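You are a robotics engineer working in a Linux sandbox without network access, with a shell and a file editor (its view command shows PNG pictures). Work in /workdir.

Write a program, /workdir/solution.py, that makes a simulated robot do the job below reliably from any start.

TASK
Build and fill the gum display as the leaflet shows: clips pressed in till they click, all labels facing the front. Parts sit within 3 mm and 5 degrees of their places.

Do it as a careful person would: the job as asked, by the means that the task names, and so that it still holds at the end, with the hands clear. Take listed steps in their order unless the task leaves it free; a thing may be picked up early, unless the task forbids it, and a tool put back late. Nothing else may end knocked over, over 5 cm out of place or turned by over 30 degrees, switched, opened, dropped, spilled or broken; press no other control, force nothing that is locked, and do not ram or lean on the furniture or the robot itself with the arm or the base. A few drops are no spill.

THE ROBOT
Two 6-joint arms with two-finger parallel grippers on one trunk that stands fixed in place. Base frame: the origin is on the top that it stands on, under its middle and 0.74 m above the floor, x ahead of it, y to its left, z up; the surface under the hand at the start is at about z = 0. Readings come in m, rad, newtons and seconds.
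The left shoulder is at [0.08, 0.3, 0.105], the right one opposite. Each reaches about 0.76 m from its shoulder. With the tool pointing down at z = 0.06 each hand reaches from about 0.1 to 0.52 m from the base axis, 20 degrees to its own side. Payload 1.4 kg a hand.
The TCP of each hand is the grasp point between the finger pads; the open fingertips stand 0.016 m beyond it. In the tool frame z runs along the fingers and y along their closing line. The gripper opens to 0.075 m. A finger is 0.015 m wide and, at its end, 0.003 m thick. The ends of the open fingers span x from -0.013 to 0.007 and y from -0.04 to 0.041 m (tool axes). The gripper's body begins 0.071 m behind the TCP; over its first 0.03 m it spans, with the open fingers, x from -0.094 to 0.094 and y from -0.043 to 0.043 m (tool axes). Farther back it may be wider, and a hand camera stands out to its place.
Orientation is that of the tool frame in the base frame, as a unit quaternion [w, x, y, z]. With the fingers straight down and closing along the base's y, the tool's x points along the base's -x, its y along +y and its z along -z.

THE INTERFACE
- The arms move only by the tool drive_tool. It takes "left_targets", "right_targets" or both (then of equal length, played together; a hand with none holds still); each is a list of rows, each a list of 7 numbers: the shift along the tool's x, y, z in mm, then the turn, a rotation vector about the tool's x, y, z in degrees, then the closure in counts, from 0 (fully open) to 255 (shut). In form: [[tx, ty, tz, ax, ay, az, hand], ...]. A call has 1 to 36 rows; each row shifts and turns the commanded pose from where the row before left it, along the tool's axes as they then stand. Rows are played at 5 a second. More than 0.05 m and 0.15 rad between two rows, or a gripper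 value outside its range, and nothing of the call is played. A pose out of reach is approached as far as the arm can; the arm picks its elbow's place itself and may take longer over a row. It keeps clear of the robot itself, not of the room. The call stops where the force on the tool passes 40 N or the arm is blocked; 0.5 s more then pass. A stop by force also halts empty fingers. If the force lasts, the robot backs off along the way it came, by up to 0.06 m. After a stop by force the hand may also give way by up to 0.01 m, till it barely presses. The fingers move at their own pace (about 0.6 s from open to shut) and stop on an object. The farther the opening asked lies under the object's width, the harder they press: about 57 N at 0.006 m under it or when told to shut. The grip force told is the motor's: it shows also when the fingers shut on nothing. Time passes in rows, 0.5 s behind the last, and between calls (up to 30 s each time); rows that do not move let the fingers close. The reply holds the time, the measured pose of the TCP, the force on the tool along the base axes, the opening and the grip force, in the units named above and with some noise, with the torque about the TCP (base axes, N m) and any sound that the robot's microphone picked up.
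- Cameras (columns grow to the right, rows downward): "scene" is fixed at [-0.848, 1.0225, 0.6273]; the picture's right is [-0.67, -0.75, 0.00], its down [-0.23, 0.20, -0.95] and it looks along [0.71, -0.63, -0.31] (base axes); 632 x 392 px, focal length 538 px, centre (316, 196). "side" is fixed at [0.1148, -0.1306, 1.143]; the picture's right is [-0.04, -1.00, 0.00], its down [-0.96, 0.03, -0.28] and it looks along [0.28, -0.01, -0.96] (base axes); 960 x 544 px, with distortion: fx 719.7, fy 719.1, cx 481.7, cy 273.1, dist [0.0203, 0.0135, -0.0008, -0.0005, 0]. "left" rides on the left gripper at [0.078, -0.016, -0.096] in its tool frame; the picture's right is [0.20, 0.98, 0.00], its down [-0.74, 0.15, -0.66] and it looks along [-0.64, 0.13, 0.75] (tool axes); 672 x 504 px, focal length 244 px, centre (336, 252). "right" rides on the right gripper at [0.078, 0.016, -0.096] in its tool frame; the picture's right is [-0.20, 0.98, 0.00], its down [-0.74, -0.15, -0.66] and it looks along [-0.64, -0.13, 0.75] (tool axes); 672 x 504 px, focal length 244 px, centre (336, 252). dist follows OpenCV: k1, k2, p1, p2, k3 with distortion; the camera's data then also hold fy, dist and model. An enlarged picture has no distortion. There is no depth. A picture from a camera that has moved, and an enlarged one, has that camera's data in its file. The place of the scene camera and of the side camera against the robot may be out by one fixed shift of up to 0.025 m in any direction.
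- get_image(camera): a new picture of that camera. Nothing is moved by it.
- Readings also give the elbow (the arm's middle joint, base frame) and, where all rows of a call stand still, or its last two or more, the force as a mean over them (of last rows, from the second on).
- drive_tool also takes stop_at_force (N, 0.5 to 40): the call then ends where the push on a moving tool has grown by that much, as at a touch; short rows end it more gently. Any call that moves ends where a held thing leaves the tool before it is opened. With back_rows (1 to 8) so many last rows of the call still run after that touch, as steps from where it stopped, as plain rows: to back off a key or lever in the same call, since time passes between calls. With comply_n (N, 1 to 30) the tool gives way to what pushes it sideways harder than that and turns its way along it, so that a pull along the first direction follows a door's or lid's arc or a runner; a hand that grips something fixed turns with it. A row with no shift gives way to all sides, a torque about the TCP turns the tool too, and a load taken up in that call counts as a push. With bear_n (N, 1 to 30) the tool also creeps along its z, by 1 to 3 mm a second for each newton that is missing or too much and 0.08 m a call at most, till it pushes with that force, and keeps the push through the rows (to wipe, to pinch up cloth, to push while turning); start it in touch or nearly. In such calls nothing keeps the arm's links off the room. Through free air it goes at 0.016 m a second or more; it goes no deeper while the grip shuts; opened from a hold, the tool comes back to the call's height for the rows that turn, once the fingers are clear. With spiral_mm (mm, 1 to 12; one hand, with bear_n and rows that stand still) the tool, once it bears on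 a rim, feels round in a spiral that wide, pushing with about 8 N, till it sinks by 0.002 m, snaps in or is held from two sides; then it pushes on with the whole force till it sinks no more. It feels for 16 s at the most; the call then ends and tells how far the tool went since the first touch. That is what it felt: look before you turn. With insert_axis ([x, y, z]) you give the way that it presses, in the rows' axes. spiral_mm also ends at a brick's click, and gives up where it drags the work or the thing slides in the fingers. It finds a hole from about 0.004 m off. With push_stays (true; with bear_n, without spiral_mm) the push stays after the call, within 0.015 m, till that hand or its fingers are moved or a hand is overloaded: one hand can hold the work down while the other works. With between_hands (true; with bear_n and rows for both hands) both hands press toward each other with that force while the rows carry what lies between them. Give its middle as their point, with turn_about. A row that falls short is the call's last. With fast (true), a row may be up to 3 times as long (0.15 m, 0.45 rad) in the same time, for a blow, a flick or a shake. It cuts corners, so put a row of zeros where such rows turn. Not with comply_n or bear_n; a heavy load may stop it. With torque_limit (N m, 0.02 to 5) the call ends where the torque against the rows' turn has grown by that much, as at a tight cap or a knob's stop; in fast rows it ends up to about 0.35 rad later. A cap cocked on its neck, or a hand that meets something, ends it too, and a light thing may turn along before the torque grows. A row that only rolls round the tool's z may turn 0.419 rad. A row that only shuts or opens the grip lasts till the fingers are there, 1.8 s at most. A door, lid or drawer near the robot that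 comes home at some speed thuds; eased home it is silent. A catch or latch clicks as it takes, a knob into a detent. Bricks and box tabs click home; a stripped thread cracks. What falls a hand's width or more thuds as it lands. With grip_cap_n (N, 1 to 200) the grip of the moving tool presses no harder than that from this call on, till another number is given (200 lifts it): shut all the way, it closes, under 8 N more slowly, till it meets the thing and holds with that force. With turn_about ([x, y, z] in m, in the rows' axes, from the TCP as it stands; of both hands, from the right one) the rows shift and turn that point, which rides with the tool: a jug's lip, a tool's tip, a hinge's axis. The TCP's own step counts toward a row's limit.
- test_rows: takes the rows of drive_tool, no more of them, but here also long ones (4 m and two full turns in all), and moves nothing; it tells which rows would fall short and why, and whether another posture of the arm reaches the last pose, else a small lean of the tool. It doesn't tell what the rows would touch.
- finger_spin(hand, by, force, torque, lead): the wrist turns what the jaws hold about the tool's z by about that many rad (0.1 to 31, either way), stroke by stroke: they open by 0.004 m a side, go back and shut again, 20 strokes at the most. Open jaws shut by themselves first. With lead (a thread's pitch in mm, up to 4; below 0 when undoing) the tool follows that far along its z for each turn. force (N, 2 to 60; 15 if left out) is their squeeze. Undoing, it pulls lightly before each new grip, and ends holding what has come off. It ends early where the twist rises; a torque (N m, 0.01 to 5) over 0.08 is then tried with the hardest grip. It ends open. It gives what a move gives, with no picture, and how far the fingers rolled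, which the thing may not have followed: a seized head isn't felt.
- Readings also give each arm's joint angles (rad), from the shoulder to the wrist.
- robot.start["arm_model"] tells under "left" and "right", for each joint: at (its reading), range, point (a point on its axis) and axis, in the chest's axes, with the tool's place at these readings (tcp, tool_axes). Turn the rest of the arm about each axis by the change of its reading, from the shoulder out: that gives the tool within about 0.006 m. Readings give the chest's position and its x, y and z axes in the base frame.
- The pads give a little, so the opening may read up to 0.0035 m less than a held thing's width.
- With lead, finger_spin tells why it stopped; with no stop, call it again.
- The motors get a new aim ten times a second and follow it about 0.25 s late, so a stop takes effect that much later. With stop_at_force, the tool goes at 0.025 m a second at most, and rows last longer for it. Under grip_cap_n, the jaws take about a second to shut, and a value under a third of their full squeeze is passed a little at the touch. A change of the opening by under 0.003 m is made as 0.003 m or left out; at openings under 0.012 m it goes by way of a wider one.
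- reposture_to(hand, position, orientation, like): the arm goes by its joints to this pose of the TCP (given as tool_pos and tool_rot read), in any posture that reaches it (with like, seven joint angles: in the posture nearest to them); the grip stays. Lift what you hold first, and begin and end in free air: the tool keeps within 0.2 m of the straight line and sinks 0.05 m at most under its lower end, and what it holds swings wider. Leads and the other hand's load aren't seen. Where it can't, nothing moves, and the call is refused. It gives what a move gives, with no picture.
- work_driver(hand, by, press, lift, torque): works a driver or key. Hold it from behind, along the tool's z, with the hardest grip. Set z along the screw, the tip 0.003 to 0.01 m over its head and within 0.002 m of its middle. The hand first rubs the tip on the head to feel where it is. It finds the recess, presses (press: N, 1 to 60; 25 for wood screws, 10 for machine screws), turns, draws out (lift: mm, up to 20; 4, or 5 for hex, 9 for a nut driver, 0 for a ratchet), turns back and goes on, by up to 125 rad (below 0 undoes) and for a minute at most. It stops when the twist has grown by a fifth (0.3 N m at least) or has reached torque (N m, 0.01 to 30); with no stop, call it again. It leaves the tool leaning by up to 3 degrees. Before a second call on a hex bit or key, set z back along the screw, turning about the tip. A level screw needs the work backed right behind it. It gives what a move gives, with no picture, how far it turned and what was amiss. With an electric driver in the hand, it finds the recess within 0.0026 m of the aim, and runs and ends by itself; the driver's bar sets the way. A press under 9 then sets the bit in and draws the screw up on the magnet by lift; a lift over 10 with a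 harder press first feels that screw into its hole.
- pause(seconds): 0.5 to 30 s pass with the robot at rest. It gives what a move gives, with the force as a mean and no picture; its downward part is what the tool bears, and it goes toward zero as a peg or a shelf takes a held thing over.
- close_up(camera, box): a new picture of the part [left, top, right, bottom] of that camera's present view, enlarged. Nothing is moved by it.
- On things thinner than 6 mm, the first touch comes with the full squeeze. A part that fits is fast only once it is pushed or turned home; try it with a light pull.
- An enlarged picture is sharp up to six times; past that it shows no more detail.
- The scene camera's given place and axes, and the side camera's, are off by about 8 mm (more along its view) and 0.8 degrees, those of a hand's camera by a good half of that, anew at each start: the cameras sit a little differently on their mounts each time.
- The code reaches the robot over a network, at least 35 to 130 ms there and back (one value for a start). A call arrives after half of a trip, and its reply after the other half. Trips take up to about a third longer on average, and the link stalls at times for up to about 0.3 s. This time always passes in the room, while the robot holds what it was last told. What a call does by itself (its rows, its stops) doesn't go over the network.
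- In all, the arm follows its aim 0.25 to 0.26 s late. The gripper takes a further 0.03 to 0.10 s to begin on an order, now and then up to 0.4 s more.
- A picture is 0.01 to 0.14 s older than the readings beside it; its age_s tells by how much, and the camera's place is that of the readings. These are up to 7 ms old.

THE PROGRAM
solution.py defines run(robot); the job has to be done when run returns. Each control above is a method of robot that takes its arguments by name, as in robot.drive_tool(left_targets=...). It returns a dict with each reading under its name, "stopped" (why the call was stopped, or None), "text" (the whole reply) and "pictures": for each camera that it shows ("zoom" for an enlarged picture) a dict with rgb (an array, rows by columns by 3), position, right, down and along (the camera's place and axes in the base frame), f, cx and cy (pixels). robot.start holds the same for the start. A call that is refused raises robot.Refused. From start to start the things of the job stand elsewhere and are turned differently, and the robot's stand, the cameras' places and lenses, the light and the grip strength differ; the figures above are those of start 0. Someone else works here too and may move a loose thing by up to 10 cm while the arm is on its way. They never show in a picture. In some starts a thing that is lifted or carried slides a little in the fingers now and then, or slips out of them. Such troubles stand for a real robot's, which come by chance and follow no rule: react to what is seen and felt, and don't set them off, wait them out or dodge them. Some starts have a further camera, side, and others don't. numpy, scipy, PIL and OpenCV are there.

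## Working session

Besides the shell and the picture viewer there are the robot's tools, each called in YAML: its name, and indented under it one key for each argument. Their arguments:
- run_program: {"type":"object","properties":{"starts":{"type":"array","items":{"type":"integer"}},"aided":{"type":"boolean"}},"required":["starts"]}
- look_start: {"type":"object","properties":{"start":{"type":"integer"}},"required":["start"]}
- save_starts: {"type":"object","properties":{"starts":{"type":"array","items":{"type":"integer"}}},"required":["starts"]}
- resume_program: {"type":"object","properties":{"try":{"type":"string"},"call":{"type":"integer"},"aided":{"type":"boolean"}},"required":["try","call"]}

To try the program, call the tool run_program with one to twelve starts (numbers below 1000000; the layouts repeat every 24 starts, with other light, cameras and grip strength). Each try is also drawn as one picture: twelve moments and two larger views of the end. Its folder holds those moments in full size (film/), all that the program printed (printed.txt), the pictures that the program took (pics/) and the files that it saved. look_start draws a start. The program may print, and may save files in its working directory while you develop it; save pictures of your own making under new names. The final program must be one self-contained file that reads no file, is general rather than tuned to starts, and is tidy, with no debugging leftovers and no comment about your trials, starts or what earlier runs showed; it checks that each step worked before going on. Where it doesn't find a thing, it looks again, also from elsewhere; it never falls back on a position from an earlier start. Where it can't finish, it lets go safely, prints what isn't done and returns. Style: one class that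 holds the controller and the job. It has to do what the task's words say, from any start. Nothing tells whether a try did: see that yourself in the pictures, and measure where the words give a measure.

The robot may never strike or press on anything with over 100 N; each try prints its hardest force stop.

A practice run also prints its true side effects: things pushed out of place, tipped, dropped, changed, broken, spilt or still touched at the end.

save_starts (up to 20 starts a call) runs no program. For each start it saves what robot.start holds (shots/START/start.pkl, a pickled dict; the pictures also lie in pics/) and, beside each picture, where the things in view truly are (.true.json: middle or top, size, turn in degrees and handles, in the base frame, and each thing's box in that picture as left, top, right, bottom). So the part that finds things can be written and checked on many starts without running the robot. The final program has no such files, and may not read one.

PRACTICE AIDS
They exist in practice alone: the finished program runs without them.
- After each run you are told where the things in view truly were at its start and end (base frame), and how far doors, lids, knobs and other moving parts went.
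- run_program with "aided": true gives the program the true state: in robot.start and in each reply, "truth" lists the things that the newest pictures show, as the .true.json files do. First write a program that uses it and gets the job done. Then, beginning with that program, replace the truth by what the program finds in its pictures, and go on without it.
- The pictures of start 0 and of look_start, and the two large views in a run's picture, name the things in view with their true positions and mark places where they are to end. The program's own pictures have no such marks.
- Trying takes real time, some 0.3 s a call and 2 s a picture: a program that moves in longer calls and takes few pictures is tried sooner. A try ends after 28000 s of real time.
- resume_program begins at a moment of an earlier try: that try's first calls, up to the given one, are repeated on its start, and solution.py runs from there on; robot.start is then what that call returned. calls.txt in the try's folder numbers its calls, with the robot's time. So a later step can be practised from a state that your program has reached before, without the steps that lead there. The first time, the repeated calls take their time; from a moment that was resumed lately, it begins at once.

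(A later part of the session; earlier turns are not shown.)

```bash
cd /workdir && sed -n 1,420p src/i_job.py
```

```text
# ---------------------------------------------------------------- the controller and the job

PICTURE = np.array([672, 504])
CLEAR_VIEW = np.array([336, 125])
SURVEY = ((1.7, 0.6, -1.9, -0.35), (1.2, 0.5, -1.9, 0.7), (0.7, 0.6, -1.9), (0, 0.6, -1.9), (-0.8, 0.5, -1.9),
          (-0.9, -0.6, 1.9), (-0.1, -0.6, 1.9, 0.3), (0.5, -0.6, 1.9))
WORKSPACE = np.array([0.38, 0, 0]), (0.42, 0.9)
SHAKE = np.outer([1, -0.85, 0.7, -0.55, 0.4, -0.25, 0], [0.45, 0.75, -0.65, 0.7, 0.7, 0.6]) * DEG
GOOD_FIT = 0.55
IN_HOLDER = shift(0.004 * Z)
EMPTY = 0.6 * MM
DOUBT = 1.2 * MM
BLIND = 6 * MM
NEARLY = 4
TRIES = 9


def high_posture(hand, yaw, lean, roll, stretch=0.0):
    """A posture well above everything on the table; the right arm mirrors the left."""
    return np.array([yaw * SIDE[hand], stretch - 0.2, 1.5 - 1.2 * stretch, 1.45, lean * SIDE[hand], roll * SIDE[hand]])


class DisplayBuilder:
    """Finds the parts with the hand cameras and sets them into the display's base.

    Poses are true ones, in the base frame; an arm's q and aim are joint angles as its motors read them.
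    A step that does not work out raises RuntimeError.
    """

    def __init__(self, robot):
        self.robot = robot
        self.rng = np.random.default_rng(0)
        self.kinds = make_kinds()
        self.places = make_places(self.kinds)
        self.things = []
        self.lost = []
        self.last_seen = None
        self.base = None
        self.clicked = False
        self.trouble = None
        self.arms = {hand: Record(hand=hand, errors=np.zeros(ERROR_COUNT), root=arm_root(hand), mount=nominal_mount(hand),
                                  table=None, load=None, grip=None, asked_opening=FULL_OPENING, trim=np.zeros(6))
                     for hand in SIDE}
        self.read(robot.start)
        for arm in self.arms.values():
            arm.aim = arm.q

    # ------------------------------------------------------------ moving

    def read(self, reply):
        self.clicked |= "snap" in str(reply.get("heard"))
        for hand, arm in self.arms.items():
            arm.joints, arm.opening = reply[hand + "_joint angles"], reply[hand + "_opening"]
            q = (np.delete(arm.joints, 2) - [0, 0, 0, 0, np.pi / 2, 0]) * np.where([1, 0, 0, 0, 1, 1], -SIDE[hand], 1)
            rounding = reply[hand + "_tool_pos"] - forward(arm_root(hand), q)[:3, 3]
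            arm.q = q + np.linalg.pinv(jacobian(arm_root(hand), q)[:3]) @ rounding
            if arm.load:
                arm.load.pose = self.tool(arm) @ inv(arm.grip.pose)

    def tool(self, arm):
        return forward(arm.root, true_joints(arm.errors, arm.q))

    def drive(self, arm, postures):
        """Plays a row for each posture."""
        for chunk in np.array_split(postures.clip(JOINT_LOW, JOINT_HIGH), (len(postures) + 35) // 36):
            T = forward(arm_root(arm.hand), np.r_[[arm.aim], chunk])
            steps = inv(T[:-1]) @ T[1:]
            closure = 255 * np.clip(1 - arm.asked_opening / FULL_OPENING, 0, 1)
            rows = np.c_[steps[:, :3, 3] / MM, rotvec(steps[:, :3, :3]) / DEG, np.full(len(steps), closure)]
            reply = self.robot.drive_tool(**{arm.hand + "_targets": rows.tolist()})
            self.read(reply)
            arm.aim = chunk[-1]
            halt = reply["stopped"] or next((reply[key] for key in reply if "out of reach" in key), None)
            if halt:
                arm.aim, arm.trim = arm.q, np.zeros(6)
                self.attempt(self.anchor, arm)
                raise RuntimeError(f"the {arm.hand} arm was stopped: {halt}")

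    def anchor(self, arm):
        """Sets an arm's commanded pose outright; rows only move it on, so that it drifts."""
        T = forward(arm_root(arm.hand), arm.aim)
        quaternion = np.roll(Rotation.from_matrix(T[:3, :3]).as_quat(), 1)
        self.read(self.robot.reposture_to(hand=arm.hand, position=T[:3, 3].tolist(),
                                          orientation=quaternion.tolist(), like=arm.joints))

    def set_opening(self, arm, opening):
        arm.asked_opening = opening
        self.drive(arm, arm.aim[None])

    def other_things(self, *spared):
        return [thing for thing in self.things if not any(thing is each for each in spared)]

    def space(self, arm, opening, ignored=(), load=(), other=None):
        offset, obstacles = arm.errors[:6] * ERROR_SPREAD[:6], FIXTURES + obstacles_of(self.other_things(*ignored))
        return Record(root=arm.root, tool=tool_balls(opening, load), obstacles=obstacles, other=other, floor=0.0,
                      low=JOINT_LOW + offset + 0.02, high=JOINT_HIGH + offset - 0.02)

    def present_space(self, arm):
        other = self.arms[OTHER[arm.hand]]
        load = apply(inv(arm.grip.pose), arm.load.kind.points) if arm.load else ()
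        balls = arm_balls(other.root, true_joints(other.errors, other.q), tool_balls(other.opening))
        return self.space(arm, max(arm.opening, arm.asked_opening), [arm.load], load, balls * [1, 1, 1, 1.2])

    def posture(self, arm, T):
        """The readings at which the tool has these poses."""
        q = read_joints(arm.errors, inverse(arm.root, T))
        if (slack(q) < -0.01).any():
            raise RuntimeError(f"the {arm.hand} arm cannot reach")
        return q.clip(JOINT_LOW, JOINT_HIGH)

    def travel(self, arm, q):
        """Goes to a posture by a way that keeps clear of everything known."""
        path = find_path(self.present_space(arm), *true_joints(arm.errors, np.array([arm.q, q])), self.rng)
        if not path:
            raise RuntimeError(f"no free way for the {arm.hand} arm")
        arm.trim = np.zeros(6)
        self.drive(arm, paced([arm.aim, *read_joints(arm.errors, np.array(path[1:]))]))

    def slide(self, arm, T, gain=0.0, shake=0.0, step=0.015):
        """Goes straight to a pose.

        The gain is the share of the arm's present lag that is made up for, short of bearing down hard.
        A fading shake at the end overcomes friction.
        """
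        down = lean_per_newton(arm.root, arm.q, FINGER_TIP * Z)
        trim = arm.trim + gain * (arm.aim - arm.trim - arm.q)
        push = dot(trim * JOINT_STIFFNESS, down) / dot(down * JOINT_STIFFNESS, down)
        arm.trim = trim - max(push - 10, 0) * down
        start = self.tool(arm)
        way = gap(T, start)
        poses = nudge(start, np.linspace(0 * way, way, int(norm(way[:3]) / 0.012) + 2)[1:])
        rows = paced([arm.aim, *self.posture(arm, poses) + arm.trim], step)
        self.drive(arm, np.r_[rows, rows[-1] + shake * SHAKE] if shake else rows)

    def settle(self, arm, T, points, tolerance, gains, shake=0.0):
        """Goes to a pose until the given points of the tool are within a tolerance (x, y, z) of their places."""
        for gain in gains:
            self.slide(arm, T, gain, shake)
            if norm((apply(self.tool(arm), points) - apply(T, points)) / tolerance).max() < 1:
                break

    def press(self, arm, T, force):
        """Bears down on the held part with the tool at pose T, rocking it a little."""
        q = self.posture(arm, T)
        aim = q + arm.trim + force * lean_per_newton(arm.root, q, inv(arm.grip.pose)[:3, 3])
        ways = self.rng.choice([-1, 1], 3)[[0, 1, 1, 1, 0, 2]]
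        self.drive(arm, np.r_[paced([arm.aim, aim], 0.008), aim + ways * SHAKE * (force / 22 + 0.7)])

    def park(self, arm):
        q = high_posture(arm.hand, 1.0, 0, 0)
        if stride(arm.aim, q) > 0.01:
            self.travel(arm, q)
            self.attempt(self.anchor, arm)

    def make_way(self, arm):
        other = self.arms[OTHER[arm.hand]]
        if not other.load:
            self.park(other)

    # ------------------------------------------------------------ seeing

    def look(self, arm, around=None):
        """A picture from the hand's camera, enlarged round the given points if there are any."""
        if around is None:
            picture = self.robot.get_image(camera=arm.hand)["pictures"][arm.hand]
        else:
            pixels = project(arm.lens, apply(inv(self.tool(arm) @ arm.mount), around)).clip(0, PICTURE)
            size = PICTURE * np.clip(((np.ptp(pixels, axis=0) + 50) / PICTURE).max(), 0.2, 1)
            corner = ((pixels.min(0) + pixels.max(0) - size) / 2).clip(0, PICTURE - size)
            picture = self.robot.close_up(camera=arm.hand, box=np.r_[corner, corner + size].tolist())["pictures"]["zoom"]
        axes = Rotation.from_matrix(np.c_[picture["right"], picture["down"], picture["along"]]).as_matrix()
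        other = self.arms[OTHER[arm.hand]]
        view = Record(rgb=np.uint8(picture["rgb"]), focal=picture["f"], hand=arm.hand, opening=arm.opening,
                      centre=np.array([picture["cx"], picture["cy"]]) - 0.5, maps={},
                      q=inverse(arm_root(arm.hand), pose(axes, picture["position"]) @ inv(nominal_mount(arm.hand))),
                      other=(other, other.q, other.opening))
        if around is None:
            arm.lens = Record(focal=view.focal, centre=view.centre)
        return self.placed_view(view)

    def placed_view(self, view):
        """Gives a view its camera's pose and the robot's solids, by what is now known of the arms' errors."""
        arm = self.arms[view.hand]
        view.tool = forward(arm.root, true_joints(arm.errors, view.q))
        view.pose = view.tool @ arm.mount
        view.robot = [apply(*solid) for solid in ROBOT_SOLIDS]
        view.robot += arm_solids(arm, view.q, view.opening, ()) + arm_solids(*view.other)
        if arm.table is not None:
            view.table = exposed(arm.table, view.rgb)
        return view

    def cover(self, views, *spared):
        """Hides the robot (1) and the known things (2) from the search for silhouettes."""
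        solids = [apply(thing.pose, solid) for thing in self.other_things(*spared) for solid in thing.kind.shape.solids]
        for view in views:
            view.covered = paint(view, view.robot) + 2 * paint(view, solids)

    def unlike(self, kind):
        """The known things that cannot be mistaken for a part of this kind."""
        return [thing for thing in self.things if thing is self.base or kind.colour not in (thing.kind.colour, "white")]

    def hiders(self, thing, solids):
        """Half spaces of these solids of the robot and of all things but one."""
        hulls = [half_spaces(solid / MM) for solid in solids]
        return hulls + [hull @ inv(t.pose) for t in self.other_things(thing) for hull in t.kind.shape.hulls]

    def blockers(self, view, thing):
        """Half spaces of the solids that may hide part of a thing in a view."""
        points = apply(thing.pose, thing.kind.points)
        return [hull - [0, 0, 0, 1.5 * MM] for hull in self.hiders(thing, view.robot)
                if behind(hull, view.pose[:3, 3], points, 0.02).any()]

    def fit(self, view, thing, prior, guesses=None):
        """The best fit of a thing's edges to a view, begun at its known pose or at each of the guesses."""
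        kind, fits, blockers = thing.kind, [], self.blockers(view, thing)
        view = with_edges(view, "dark" if kind.name == "base" else kind.colour)
        for guess in [thing.pose] * 2 if guesses is None else guesses:
            found = search(kind.shape, guess, prior, view, blockers, self.rng)
            if kind.is_pot and guesses is not None:
                guess, found = [guess, found] @ label_turn(found, view, kind.colour, blockers)
            fits.append(refine(kind.shape, found, guess, 4 * prior, view, blockers))
        return max(fits, key=lambda fit: fit.quality)

    def fit_tumbled(self, views, thing):
        """The best fit, to the last of these views, of a part that lies near its known place at any angle.

        Its quality is marked down unless all views show the part's colour there, and the part rests on something.
        """
        self.cover(views, thing, *self.unlike(thing.kind))
        scores, poses = tumbled(thing.kind, views, centre_of(thing), self.rng)
        fit = self.fit(views[-1], thing, spread(4, 6), likeliest(scores, poses, 12))
        found = Record(kind=thing.kind, pose=fit.pose)
        share = np.median([colour_share(found, view, self.hiders(thing, view.robot)) for view in views])
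        free = min(self.room_for(thing, fit.pose), corners_of(found)[:, 2].min())
        fit.quality -= max(0.7 - share, 0) + 40 * max(abs(free) - 4 * MM, 0) + (scores.max() < 0.15)
        return fit

    def measure(self, arm, thing, prior, doubts=()):
        """Where a hand's camera finds a thing, weighed against where it was expected; None if it does not show.

        Where the fit is poor it searches farther, and from the further poses given as doubts.
        """
        def merit(fit):
            step = gap(fit.pose, thing.pose, centre)
            return fit.quality - 0.012 * min(step @ np.linalg.solve(prior + 6 * fit.covariance, step), 150) ** 0.5

        view, range_, centre = self.look(arm, corners_of(thing)), 3 * prior + spread(0.7, 0.4), thing.kind.shape.centre
        fit = self.fit(view, thing, range_)
        for guesses, enough in (([thing.pose] * 5, GOOD_FIT + 0.15), (doubts, GOOD_FIT + 0.05)):
            if fit.quality < enough and len(guesses):
                wider = max((self.fit(view, thing, 9 * range_, [guess]) for guess in guesses), key=merit)
                fit = wider if merit(wider) > merit(fit) + 0.02 else fit
        if min(fit.quality, merit(fit) + 0.04) < GOOD_FIT:
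            return None
        if norm(gap(fit.guess, thing.pose)) > 0.1:
            return Record(pose=fit.pose, covariance=6 * fit.covariance, moved=True)
        return weighed(fit, prior, centre)

    def measure_load(self, arm):
        """Checks how the held part sits in the fingers."""
        tool = self.tool(arm)
        swings = self.rng.normal(0, [0.2, 0.5, 0.2], (16, 3)) @ tool[:3, :3].T
        doubts = nudge(arm.load.pose, np.c_[0 * swings, swings], apply(arm.grip.pose, 0.01 * Z))
        found = self.measure(arm, arm.load, spread([1.5, 0.5, 1.5], [1.5, 2, 1], tool[:3, :3]), doubts)
        if not found or not self.holds(arm):
            raise RuntimeError(f"the {arm.load.kind.name} has slipped")
        if found.moved:
            arm.load.pose, arm.grip.pose = found.pose, inv(found.pose) @ tool
        return found

    def against_base(self, arm, thing, found):
        """Takes an arm's own error out of a part's measured pose, by how the base looks to the same camera."""
        base = self.measure(arm, self.base, spread(2, 0.5)) or Record(pose=self.base.pose, covariance=spread(8, 1.5))
        covariance = found.covariance + carried(base.covariance, centre_of(thing) - centre_of(self.base))
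        self.move_base(base.pose, 0.4)
        return Record(pose=inv(base.pose) @ found.pose, covariance=turned(covariance, self.base.pose[:3, :3].T))

    def move_base(self, seen, share):
        """Moves the base, and what is on it, along the table by a share of the way to where it was seen."""
        change = nudge(np.eye(4), share * gap(seen, self.base.pose) * [1, 1, 0, 0, 0, 1], self.base.pose[:3, 3])
        for thing in [self.base] + [place.thing for place in self.places if place.thing]:
            thing.pose = change @ thing.pose

    def go_and_see(self, arm, thing, before, points=None):
        """Brings the camera to a clear view of a thing, or of some points at it, that is unlike those before."""
        points = apply(thing.pose, thing.kind.points[::4]) if points is None else points
        radius, space = thing.kind.shape.radius, self.present_space(arm)
        space.floor, space.other[:, 3] = 0.075, space.other[:, 3] + 0.02
        other = self.arms[OTHER[arm.hand]]
        near, far = 0.19 + 0.6 * radius, 0.27 + 0.8 * radius + 0.14 * bool(other.load)
        q, steepness = viewpoints(arm, points.mean(0), (near, far), self.rng)
        free = room(space, q[:500]) > ROOM
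        if not free.any():
            raise RuntimeError(f"the {arm.hand} camera cannot get a view of the {thing.kind.name}")
        q, steepness = q[:500][free], steepness[:500][free]
        cameras = forward(arm.root, q) @ arm.mount
        eyes, pixels = cameras[:, :3, 3], project(arm.lens, apply(inv(cameras), points))
        hulls = self.hiders(thing, [apply(*ROBOT_SOLIDS[0]), *arm_solids(other, other.q, other.opening)])
        hidden = np.mean([np.any([behind(hull, point, eyes) for hull in hulls], 0) for point in points + 2 * MM * Z], 0)
        hidden += (abs(pixels - CLEAR_VIEW) > CLEAR_VIEW - 15).any(2).mean(1)
        costs = 6 * hidden + 3 * abs(steepness - 0.82) + 3 * norm(eyes - points.mean(0)) + stride(q, arm.q)
        traits = np.c_[0.8 * q, 5 * eyes]
        if before:
            costs -= cdist(traits, before).min(1)
        before.append(traits[costs.argmin()])
        self.travel(arm, read_joints(arm.errors, q[costs.argmin()]).clip(JOINT_LOW, JOINT_HIGH))

    def survey(self, wander=0.0):
        """Pictures of the whole table from both hands."""
        views = []
        for arm in self.arms.values():
            self.make_way(arm)
            arm.asked_opening = FULL_OPENING
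            for yaw, *rest in SURVEY:
                self.travel(arm, high_posture(arm.hand, yaw + self.rng.uniform(-wander, wander), *rest))
                views.append(self.look(arm))
        return views

    def learn_cameras(self, views):
        """Finds each camera's colour cast from the table, and its seat from the fingers that it sees."""
        shape, prior = fingers_shape(FULL_OPENING), spread(4, 0.35)
        for arm in self.arms.values():
            own = [view for view in views if view.hand == arm.hand]
            arm.table, fits = table_colour(own), []
            for view in own:
                view = with_edges(self.placed_view(view), "dark")
                view.pose = nominal_mount(arm.hand)
                found = search(shape, np.eye(4), prior, view, [], self.rng)
                fits.append(refine(shape, found, np.eye(4), prior, view, []))
            fits = sorted(fits, key=lambda fit: -fit.quality)[:3]
            arm.fingers = Record(pose=nudge(np.eye(4), gap(stacked(fits, "pose"), np.eye(4)).mean(0)),
                                 root=np.linalg.cholesky(fits[0].covariance + spread(0.3, 0.1)))
            arm.mount = true_mount(arm, arm.errors)

    def find_base(self, views):
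        """Finds the base, and the errors of both arms from how it looks to them in many postures."""
        kind, found = self.kinds["base"], []
        self.cover([self.placed_view(view) for view in views])
        for view in views:
            for spot in spots(kind, [view], *WORKSPACE)[:2]:
                scores, poses = match(kind, [view], spot)
                if scores.max() > 0.35:
                    guess = Record(kind=kind, pose=poses[scores.argmax()])
                    quarters = guess.pose @ turn(2, np.arange(4) * np.pi / 2)
                    found.append((self.fit(view, guess, spread([6, 6, 10], [1.5, 1.5, 3]), quarters), view))
        best = max((fit for fit, _ in found), key=lambda fit: fit.quality, default=None)
        if not best or best.quality < GOOD_FIT:
            raise RuntimeError("the base is not in sight")
        level = turn(2, np.arctan2(best.pose[1, 0], best.pose[0, 0]), best.pose[:3, 3] * [1, 1, 0])
        found = [(fit, view) for fit, view in found if fit.quality > GOOD_FIT and norm(gap(fit.pose, level)) < 0.3]
        sightings = [sighting(view, fit, kind.shape.centre) for fit, view in found
                     if all(fit.quality > other.quality - 0.12 for other, its in found if its.hand == view.hand)]
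        self.base = Record(kind=kind, pose=calibrate(self.arms, sightings, level))
        self.find_fixtures(views)
        for arm in self.arms.values():
            self.make_way(arm)
            before = []
            for _ in range(5):
                self.go_and_see(arm, self.base, before)
                view = self.look(arm, corners_of(self.base))
                J = jacobian(arm.root, view.q, apply(inv(view.tool), centre_of(self.base)))
                fit = self.fit(view, self.base, J @ J.T * DEG ** 2 + spread(3, 0.3), [self.base.pose] * 3)
                if fit.quality > GOOD_FIT + 0.12:
                    sightings.append(sighting(view, fit, kind.shape.centre))
                    self.base.pose = calibrate(self.arms, sightings, self.base.pose)

    def discover(self, names, views, least):
        """Adds things of the named kinds where their silhouettes fit best, the clearest first."""
        def rated(name, spot):
            scores, poses = match(self.kinds[name], views, spot)
            return Record(name=name, spot=spot, score=scores.max(), pose=poses[scores.argmax()])

        self.cover(views)
        candidates = [rated(name, spot) for name in sorted(set(names))
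                      for spot in spots(self.kinds[name], views, *WORKSPACE)[:4 * names.count(name) + 4]]
        while candidates and max(c.score for c in candidates) > least:
            best = max(candidates, key=lambda c: c.score)
            self.things.append(Record(kind=self.kinds[best.name], pose=best.pose))
            names.remove(best.name)
            self.cover(views)
            reach = 2.5 * self.kinds[best.name].shape.radius
            candidates = [rated(c.name, c.spot) if norm(c.spot - best.spot) < reach else c
                          for c in candidates if c.name in names]

    def polish(self, thing, views, prior):
        """Corrects a thing's place on the table by its edges in the views that show most of it; tells how they fit."""
        def shown(view):
            return len(outline(thing.kind.shape, thing.pose, view, self.blockers(view, thing)).points)

        fits = [self.fit(view, thing, prior) for view in sorted(views, key=shown)[-3:]]
        centre = thing.kind.shape.centre
        step = np.median(gap(stacked(fits, "pose"), thing.pose, centre), 0)
        thing.pose = nudge(thing.pose, step * [1, 1, 0, 0, 0, 1], centre)
        return stacked(fits, "quality").mean()

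    def clearest(self, kind, views, matches, prior, offset=np.eye(4)):
        """Of the things that these matches of silhouettes point to, the one whose edges fit best, and how well."""
        things = [Record(kind=kind, pose=poses[scores.argmax()] @ offset) for scores, poses in matches]
        rated = [(thing, self.polish(thing, views, prior)) for thing in things]
        return max(rated, key=lambda item: item[1], default=(None, 0))

    def find_fixtures(self, views):
        """Finds the tall things round the base: the leaflet, the cartons, and the sign in its holder."""
        self.things, kind = [self.base], self.kinds["leaflet"]
        self.cover([self.placed_view(view) for view in views])
        beyond = centre_of(self.base) + [(x, y, 0.1) for x in (0.25, 0.4) for y in (-0.15, 0, 0.15)]
        matches = [match(kind, views, spot) for spot in beyond]
        self.things.append(self.clearest(kind, views, matches, spread([12, 12, 3], [0.5, 0.5, 3]))[0])
        self.discover(["carton"] * 2, views, 0.25)
        self.find_sign(views)

    def find_sign(self, views):
        """Finds the brown holder over which the sign's edges fit best, and which way the sign faces."""
        kind = self.kinds["holder"]
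        holders = [thing for thing in self.things if thing.kind is kind]
        self.cover(views, *holders)
        matches = [match(kind, views, spot) for spot in spots(kind, views, *WORKSPACE)[:6]]
        sign, quality = self.clearest(self.kinds["sign"], views, matches, spread([8, 8, 2], [0.5, 0.5, 4]), IN_HOLDER)
        if quality > GOOD_FIT:
            if sum(print_ahead(sign, view) for view in views) < 0:
```

```bash
cd /workdir && sed -n 420,720p src/i_job.py
```

```text
            if sum(print_ahead(sign, view) for view in views) < 0:
                sign.pose = sign.pose @ turn(2, np.pi)
            self.things = self.other_things(*holders) + [Record(kind=kind, pose=sign.pose @ inv(IN_HOLDER)), sign]

    def missing(self):
        """The names of the parts that are still needed and not known to lie anywhere."""
        names = [place.kind.name for place in self.places if not place.thing]
        for thing in self.loose():
            names.remove(thing.kind.name)
        return names

    def take_stock(self, views):
        self.discover(self.missing(), views, 0.25)

    def search_near(self, kind, point):
        """Looks round a point from close by for a part that has fallen onto or against other things."""
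        region, before, views, fits = Record(kind=self.base.kind, pose=shift(point + 0.03 * Z)), [], [], []
        arm = self.nearer_arm(region)
        self.make_way(arm)
        for _ in range(3):
            self.go_and_see(arm, region, before)
            views.append(self.look(arm, point + slab(300, 300, 0, 70) * MM))
        self.cover(views, *self.unlike(kind))
        higher = Record(**{**vars(kind), "rests": np.r_[shift(0.01 * Z) @ kind.rests, shift(0.045 * Z) @ kind.rests]})
        for spot in spots(higher, views, point, (0.16, 0.16))[:4]:
            thing = Record(kind=kind, pose=shift(spot - kind.shape.centre))
            fits += [self.fit_tumbled(views[k:] + views[:k], thing) for k in (0, 1)]
        best = max(fits, key=lambda fit: fit.quality, default=None)
        if best and best.quality > GOOD_FIT + 0.1:
            self.things.append(Record(kind=kind, pose=best.pose))

    def look_round(self):
        """Looks anew where the loose parts lie, and for those that are missing."""
        views = self.survey(0.3)
        self.things, self.lost = self.other_things(*self.lost), []
        for thing in filter(self.on_table, self.loose()):
            self.follow(thing, views)
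        if "sign" in self.missing():
            self.find_sign(views)
        self.discover(self.missing(), views, 0.5)
        for name in self.missing():
            self.cover(views, *self.unlike(self.kinds[name]))
            for point in [self.last_seen, *spots(self.kinds[name], views, *WORKSPACE)[:2], centre_of(self.base)]:
                if point is not None and name in self.missing():
                    self.attempt(self.search_near, self.kinds[name], point * [1, 1, 0])
        self.take_stock(views)

    def loose(self):
        return [thing for thing in self.things
                if thing.kind.grips and not any(place.thing is thing for place in self.places)]

    def over_base(self, thing):
        return (abs(apply(inv(self.base.pose), centre_of(thing))) < self.base.kind.shape.corners.max(0))[:2].all()

    def on_table(self, thing):
        heights = apply(thing.kind.rests, thing.kind.shape.centre[None])[..., 2]
        return abs(heights - centre_of(thing)[2]).min() < 5 * MM and not self.over_base(thing)

    def nearer_arm(self, thing):
        return self.arms["left" if centre_of(thing)[1] > 0 else "right"]

    def misfit(self, thing, place):
        """How far a part is from a place, as a share of what the task allows."""
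        off = gap(thing.pose, self.base.pose @ place.pose @ place.kind.twins, place.kind.shape.centre)
        return np.maximum(norm(off[:, :3]) / (3 * MM), norm(off[:, 3:]) / (5 * DEG)).min()

    def follow(self, thing, views):
        """Moves a loose part to where the views show it, at its place or near it."""
        self.cover(views, thing)
        centre, best = centre_of(thing), 0.2
        for spot in [centre] + spots(thing.kind, views, centre * [1, 1, 0], (0.15, 0.15))[:4]:
            scores, poses = match(thing.kind, views, spot)
            scores -= norm((spot - centre)[:2]) + 0.04 * norm(gap(poses, thing.pose)[:, 3:]).clip(max=1.5)
            if scores.max() > best:
                best, found = scores.max(), poses[scores.argmax()]
            if best > 0.5:
                break
        if best > 0.2:
            thing.pose = found

    def glance(self, arm, thing):
        """Follows a part and its neighbours on the table in a wide picture; tells whether it was still in place."""
        view, centre = self.look(arm), centre_of(thing)
        for each in sorted(filter(self.on_table, self.loose()), key=lambda each: each is thing):
            if norm(centre_of(each) - centre) < 0.2:
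                self.follow(each, [view])
        return norm(centre_of(thing) - centre) < 0.03

    def inspect(self, arm, thing):
        """Takes a close look at a loose part; from elsewhere again if it does not show."""
        kind, before, views, prior = thing.kind, [], [], spread([4, 4, 2], [1, 1, 4])
        self.make_way(arm)
        for count in range(4):
            self.go_and_see(arm, thing, before)
            if not self.glance(arm, thing) and not count:
                continue
            view = self.look(arm, centre_of(thing) + (corners_of(thing) - centre_of(thing)) * (1.6 if views else 1))
            views.append(view)
            self.cover([view], thing, self.over_base(thing) and self.base)
            guesses = likeliest(*match(kind, [view], centre_of(thing)), 5) if self.on_table(thing) else [thing.pose] * 4
            fit, lie = self.fit(view, thing, prior, guesses), spread([20, 20, 1.2], [1, 1, 20])
            if fit.quality < GOOD_FIT + 0.1 and len(views) > 1:
                other = self.fit_tumbled(views, thing)
                if other.quality > max(fit.quality, GOOD_FIT) + 0.1:
                    fit, lie = other, spread(10, 10)
            if fit.quality > GOOD_FIT and kind.name.endswith(("sign", "ticket")):
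                ahead = print_ahead(Record(kind=kind, pose=fit.pose), view)
                if ahead < -0.1:
                    fit = self.fit(view, thing, prior, [fit.pose @ turn(2, np.pi)] * 3)
                elif ahead < 0.1 and (kind.name != "sign" or self.on_table(thing)):
                    continue
            if fit.quality > GOOD_FIT + 0.07 * (len(views) == 1):
                thing.pose = weighed(fit, lie, kind.shape.centre).pose
                return
        self.lost, self.last_seen = self.lost + [thing], centre_of(thing)
        raise RuntimeError(f"the {kind.name} is not where it was")

    def check(self, arm, place, lenience, in_view=False):
        """Looks whether a pot or the sign sits in its place, from elsewhere again while that is in doubt.

        A part that is not well within what the task allows counts as loose again.
        """
        thing, before, seen = place.thing, [], False
        limit = min(0.45 + 0.05 * place.tries + lenience, 0.95)
        play = spread([2.5, 2.5, 0.3], [0.4, 0.4, 5])
        if place.depth:
            play = carried(spread(0.5, [2, 0.5, 0.5]), thing.kind.shape.centre - place.depth / 2 * Z)
        known = Record(pose=inv(self.base.pose) @ thing.pose, covariance=play)
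        for count in range(3):
            if count or not in_view:
                self.make_way(arm)
                self.go_and_see(arm, thing, before)
            found = self.measure(arm, thing, spread(2.5, [1, 1, 2 if place.depth else 5]))
            if found:
                known, seen = blend(known, self.against_base(arm, thing, found), thing.kind.shape.centre), True
                thing.pose = self.base.pose @ known.pose
                doubt = np.sqrt(np.diag(known.covariance) / np.diag(spread(3, 5))).max()
                if self.misfit(thing, place) + 2 * doubt < limit + 0.3:
                    break
        if not seen or self.misfit(thing, place) > limit:
            place.thing = None

    def check_base(self):
        """Looks whether the base has been moved, and follows it."""
        arm, before = self.arms[OTHER[self.holder().hand]] if self.holder() else self.nearer_arm(self.base), []
        self.make_way(arm)
        for _ in range(3):
            self.go_and_see(arm, self.base, before)
            view = self.look(arm)
            for steps in (np.zeros((3, 6)), self.rng.normal(0, [0.05, 0.05, 0, 0, 0, 0.2], (60, 6))):
                fit = self.fit(view, self.base, spread([12, 12, 2], [0.5, 0.5, 4]), nudge(self.base.pose, steps))
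                if fit.quality > GOOD_FIT + 0.15:
                    return self.move_base(fit.pose, 1)
        raise RuntimeError("the base is not in sight")

    # ------------------------------------------------------------ planning

    def grip_costs(self, arm, grips, thing, T, place=None):
        """What it costs to take or leave a part at pose T with each grip; infinite where that cannot be done."""
        holds = stacked(grips, "pose")
        tools, backs = T @ holds, T @ holds @ stacked(grips, "back")
        lift = shift(self.base.pose[:3, :3] @ ENTRY if place else thing.kind.lift - 0.018 * Z)
        costs = reach_costs(arm, tools, backs, lift @ tools)
        for width in np.unique(stacked(grips, "width")[np.isfinite(costs)]):
            chosen = np.isfinite(costs) & (stacked(grips, "width") == width)
            q = np.linspace(*inverse(arm.root, np.array([tools[chosen], backs[chosen]])), 3).reshape(-1, 6)
            opening = width + (RELEASE_PLAY if place else GRIP_PLAY)
            whole, others = self.space(arm, opening, [thing]), self.space(arm, opening, [thing, self.base])
            whole.floor, others.floor = apply(T, thing.kind.shape.corners)[:, 2].min(), -0.015
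            free = np.where(room(whole, q) > 0.001, room(others, q), 0)
            costs[chosen] += crowding(free.reshape(3, -1).min(0))
        if place:
            costs += 25 * max(norm((T - arm.root)[:2, 3]) - 0.42, 0)
        chosen = np.isfinite(costs)
        aim = read_joints(arm.errors, inverse(arm.root, tools[chosen]))
        if place and place.clips:
            lean = PRESS_FORCES[-1] * lean_per_newton(arm.root, aim, inv(holds[chosen])[:, :3, 3])
            aim = aim + lean
            costs[chosen] += 3 * norm(lean[:, 3:]) + 20 * (0.03 - slack(aim)).clip(0)
        hand = apply(forward(arm_root(arm.hand), aim), HAND_BALLS[:, :3])
        costs[chosen] += 300 * (0.016 - clearance(hand, HAND_BALLS[:, 3], FIXTURES)).clip(0)
        return np.where(stacked(grips, "seats") | (not place), costs, np.inf)

    def room_for(self, thing, poses):
        obstacles = FIXTURES + obstacles_of(self.other_things(thing))
        return clearance(apply(poses, thing.kind.points[::3]), 0, obstacles, enough=0.08)

    def free_stations(self, thing):
        """The costs of the grips at the stations on the table, where there is room for the part."""
        stations = thing.kind.stations
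        return stations.table_costs + np.float32(2 * crowding(self.room_for(thing, stations.table) - 0.02))[:, None]

    def meeting(self, thing, costs, *hands):
        """The best station in the air at which two (arm, grip) can both hold a part, or None."""
        air = thing.kind.stations.air
        costs = costs + 8 * (0.2 - norm(air[:, :2, 3] - self.base.pose[:2, 3])).clip(0)
        for T in air[np.argsort(costs)[:min(40, np.isfinite(costs).sum())]]:
            ways = [inverse(arm.root, T @ grip.pose @ shift(np.outer([0, 0.6, 1.3], grip.back[:3, 3])))
                    for arm, grip in hands]
            fine = all(slack(read_joints(arm.errors, q)).min() > 0.03 for (arm, _), q in zip(hands, ways))
            for (arm, grip), q, (other, its_grip), its_q in zip(hands, ways, hands[::-1], ways[::-1]):
                space = self.space(arm, grip.width + GRIP_PLAY, [thing], apply(inv(grip.pose), thing.kind.points))
                fine = fine and room(space, q).min() > ROOM
                space.tool, space.obstacles = tool_balls(grip.width + GRIP_PLAY), []
                space.other = arm_balls(other.root, its_q[0], tool_balls(its_grip.width))
                fine = fine and room(space, q).min() > 0.003
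                space.tool = HAND_BALLS
                fine = fine and room(space, q).min() > 0.012
            if fine:
                return T
        return None

    def plan(self, thing, place):
        """The first step of the cheapest way to bring a part to its place, or None if there is no way.

        A step names the arm and its grip, and where the part goes: into its place, to the taker or onto the table.
        """
        def costs_at(*where):
            return np.concatenate([self.grip_costs(arm, [grip for each, grip in hands if each is arm], thing, *where)
                                   for arm in arms])

        kind, arms = thing.kind, list(self.arms.values())
        hands = [(arm, grip) for arm in arms for grip in kind.grips]
        holder = self.holder()
        if holder:
            held = next(k for k, (arm, grip) in enumerate(hands) if arm is holder and grip is holder.grip.pattern)
            hands[held] = holder, holder.grip
            start = np.where(np.arange(len(hands)) == held, 0, np.inf)
        else:
            start = costs_at(thing.pose)
        goals = place.pose @ kind.twins
        finish = np.array([costs_at(self.base.pose @ goal, place) for goal in goals])
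        if holder:
            finish[:, held] += 2 * holder.grip.faults
        holding = np.array([grip.cost for _, grip in hands])
        table, pairs = self.free_stations(thing), kind.stations.pair_costs.copy()
        for _ in range(150):
            chain, cost = cheapest_chain(start, finish.min(0), holding, table, pairs)
            if not np.isfinite(cost):
                break
            steps = []
            for (this, station), (then, _) in zip(chain, chain[1:]):
                if station is None:
                    T = self.meeting(thing, kind.stations.air_costs[:, [this, then]].sum(1), hands[this], hands[then])
                    steps.append(Record(action="pass", pose=T, taker=hands[then]) if T is not None else None)
                    if T is None:
                        pairs[this, then] = np.inf
                else:
                    T = kind.stations.table[station]
                    possible = np.isfinite(costs_at(T))
                    table[station, ~possible] = np.inf
                    steps.append(Record(action="rest", pose=T) if possible[[this, then]].all() else None)
            steps.append(Record(action="seat", pose=goals[finish[:, chain[-1][0]].argmin()]))
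            if all(steps):
                steps[0].arm, steps[0].grip = hands[chain[0][0]]
                steps[0].cost = cost
                return steps[0]
        return None

    def improvise(self, thing):
        """An arm and a skewed grip for a part that none of the usual grips reaches, or None."""
        best, choice = np.inf, None
        for arm, count in product(self.arms.values(), range(16)):
            tools, costs, patterns = skewed(thing, self.rng)
            within = np.flatnonzero(np.isfinite(reach_costs(arm, tools)))[:300 * (1 + count)]
            chosen = within[np.argsort(costs[within])[:300]]
            if len(chosen):
                grips = [Record(**{**vars(patterns[k]), "pose": inv(thing.pose) @ tools[k]}) for k in chosen]
                costs = costs[chosen] + self.grip_costs(arm, grips, thing, thing.pose)
                if costs.min() < best:
                    best, choice = costs.min(), (arm, grips[costs.argmin()])
        return choice

    def hindrance(self, thing):
        """The neighbour that keeps the hands from a part, or None."""
        things = self.things
        near = sorted(filter(self.on_table, self.loose()), key=lambda each: norm(centre_of(each) - centre_of(thing)))
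        for each in near[:5]:
            self.things = self.other_things(each)
            freed = each is not thing and self.improvise(thing)
            self.things = things
            if freed:
                return each
        return None

    # ------------------------------------------------------------ handling the parts

    def grasp(self, arm, thing, grip, standoff=0.0):
        """Comes up to a part, looks at it once more and closes the fingers on it; less deep again if they jam."""
        arm.asked_opening = grip.width + GRIP_PLAY
        grip.pattern.cost += FAILURE_COST
        self.travel(arm, self.posture(arm, thing.pose @ grip.pose @ grip.back @ shift(-standoff * Z)))
        found = self.measure(arm, thing, spread([1.8, 1.8, 1.2], [0.7, 0.7, 1]))
        if not found:
            raise RuntimeError(f"the {thing.kind.name} is not where it should be")
        T = found.pose @ grip.pose
        self.slide(arm, T @ grip.back @ shift(0.013 * Z))
        self.settle(arm, T, np.array([FINGER_TIP * Z]), 1.2 * MM, (1, 0.6, 0.6, 0.6))
        arm.grip = Record(**{**vars(grip), "pose": aligned(inv(found.pose) @ self.tool(arm), grip, thing.kind), "faults": 0})
        self.set_opening(arm, 0)
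        if standoff and arm.opening > grip.width + 2.5 * MM:
```

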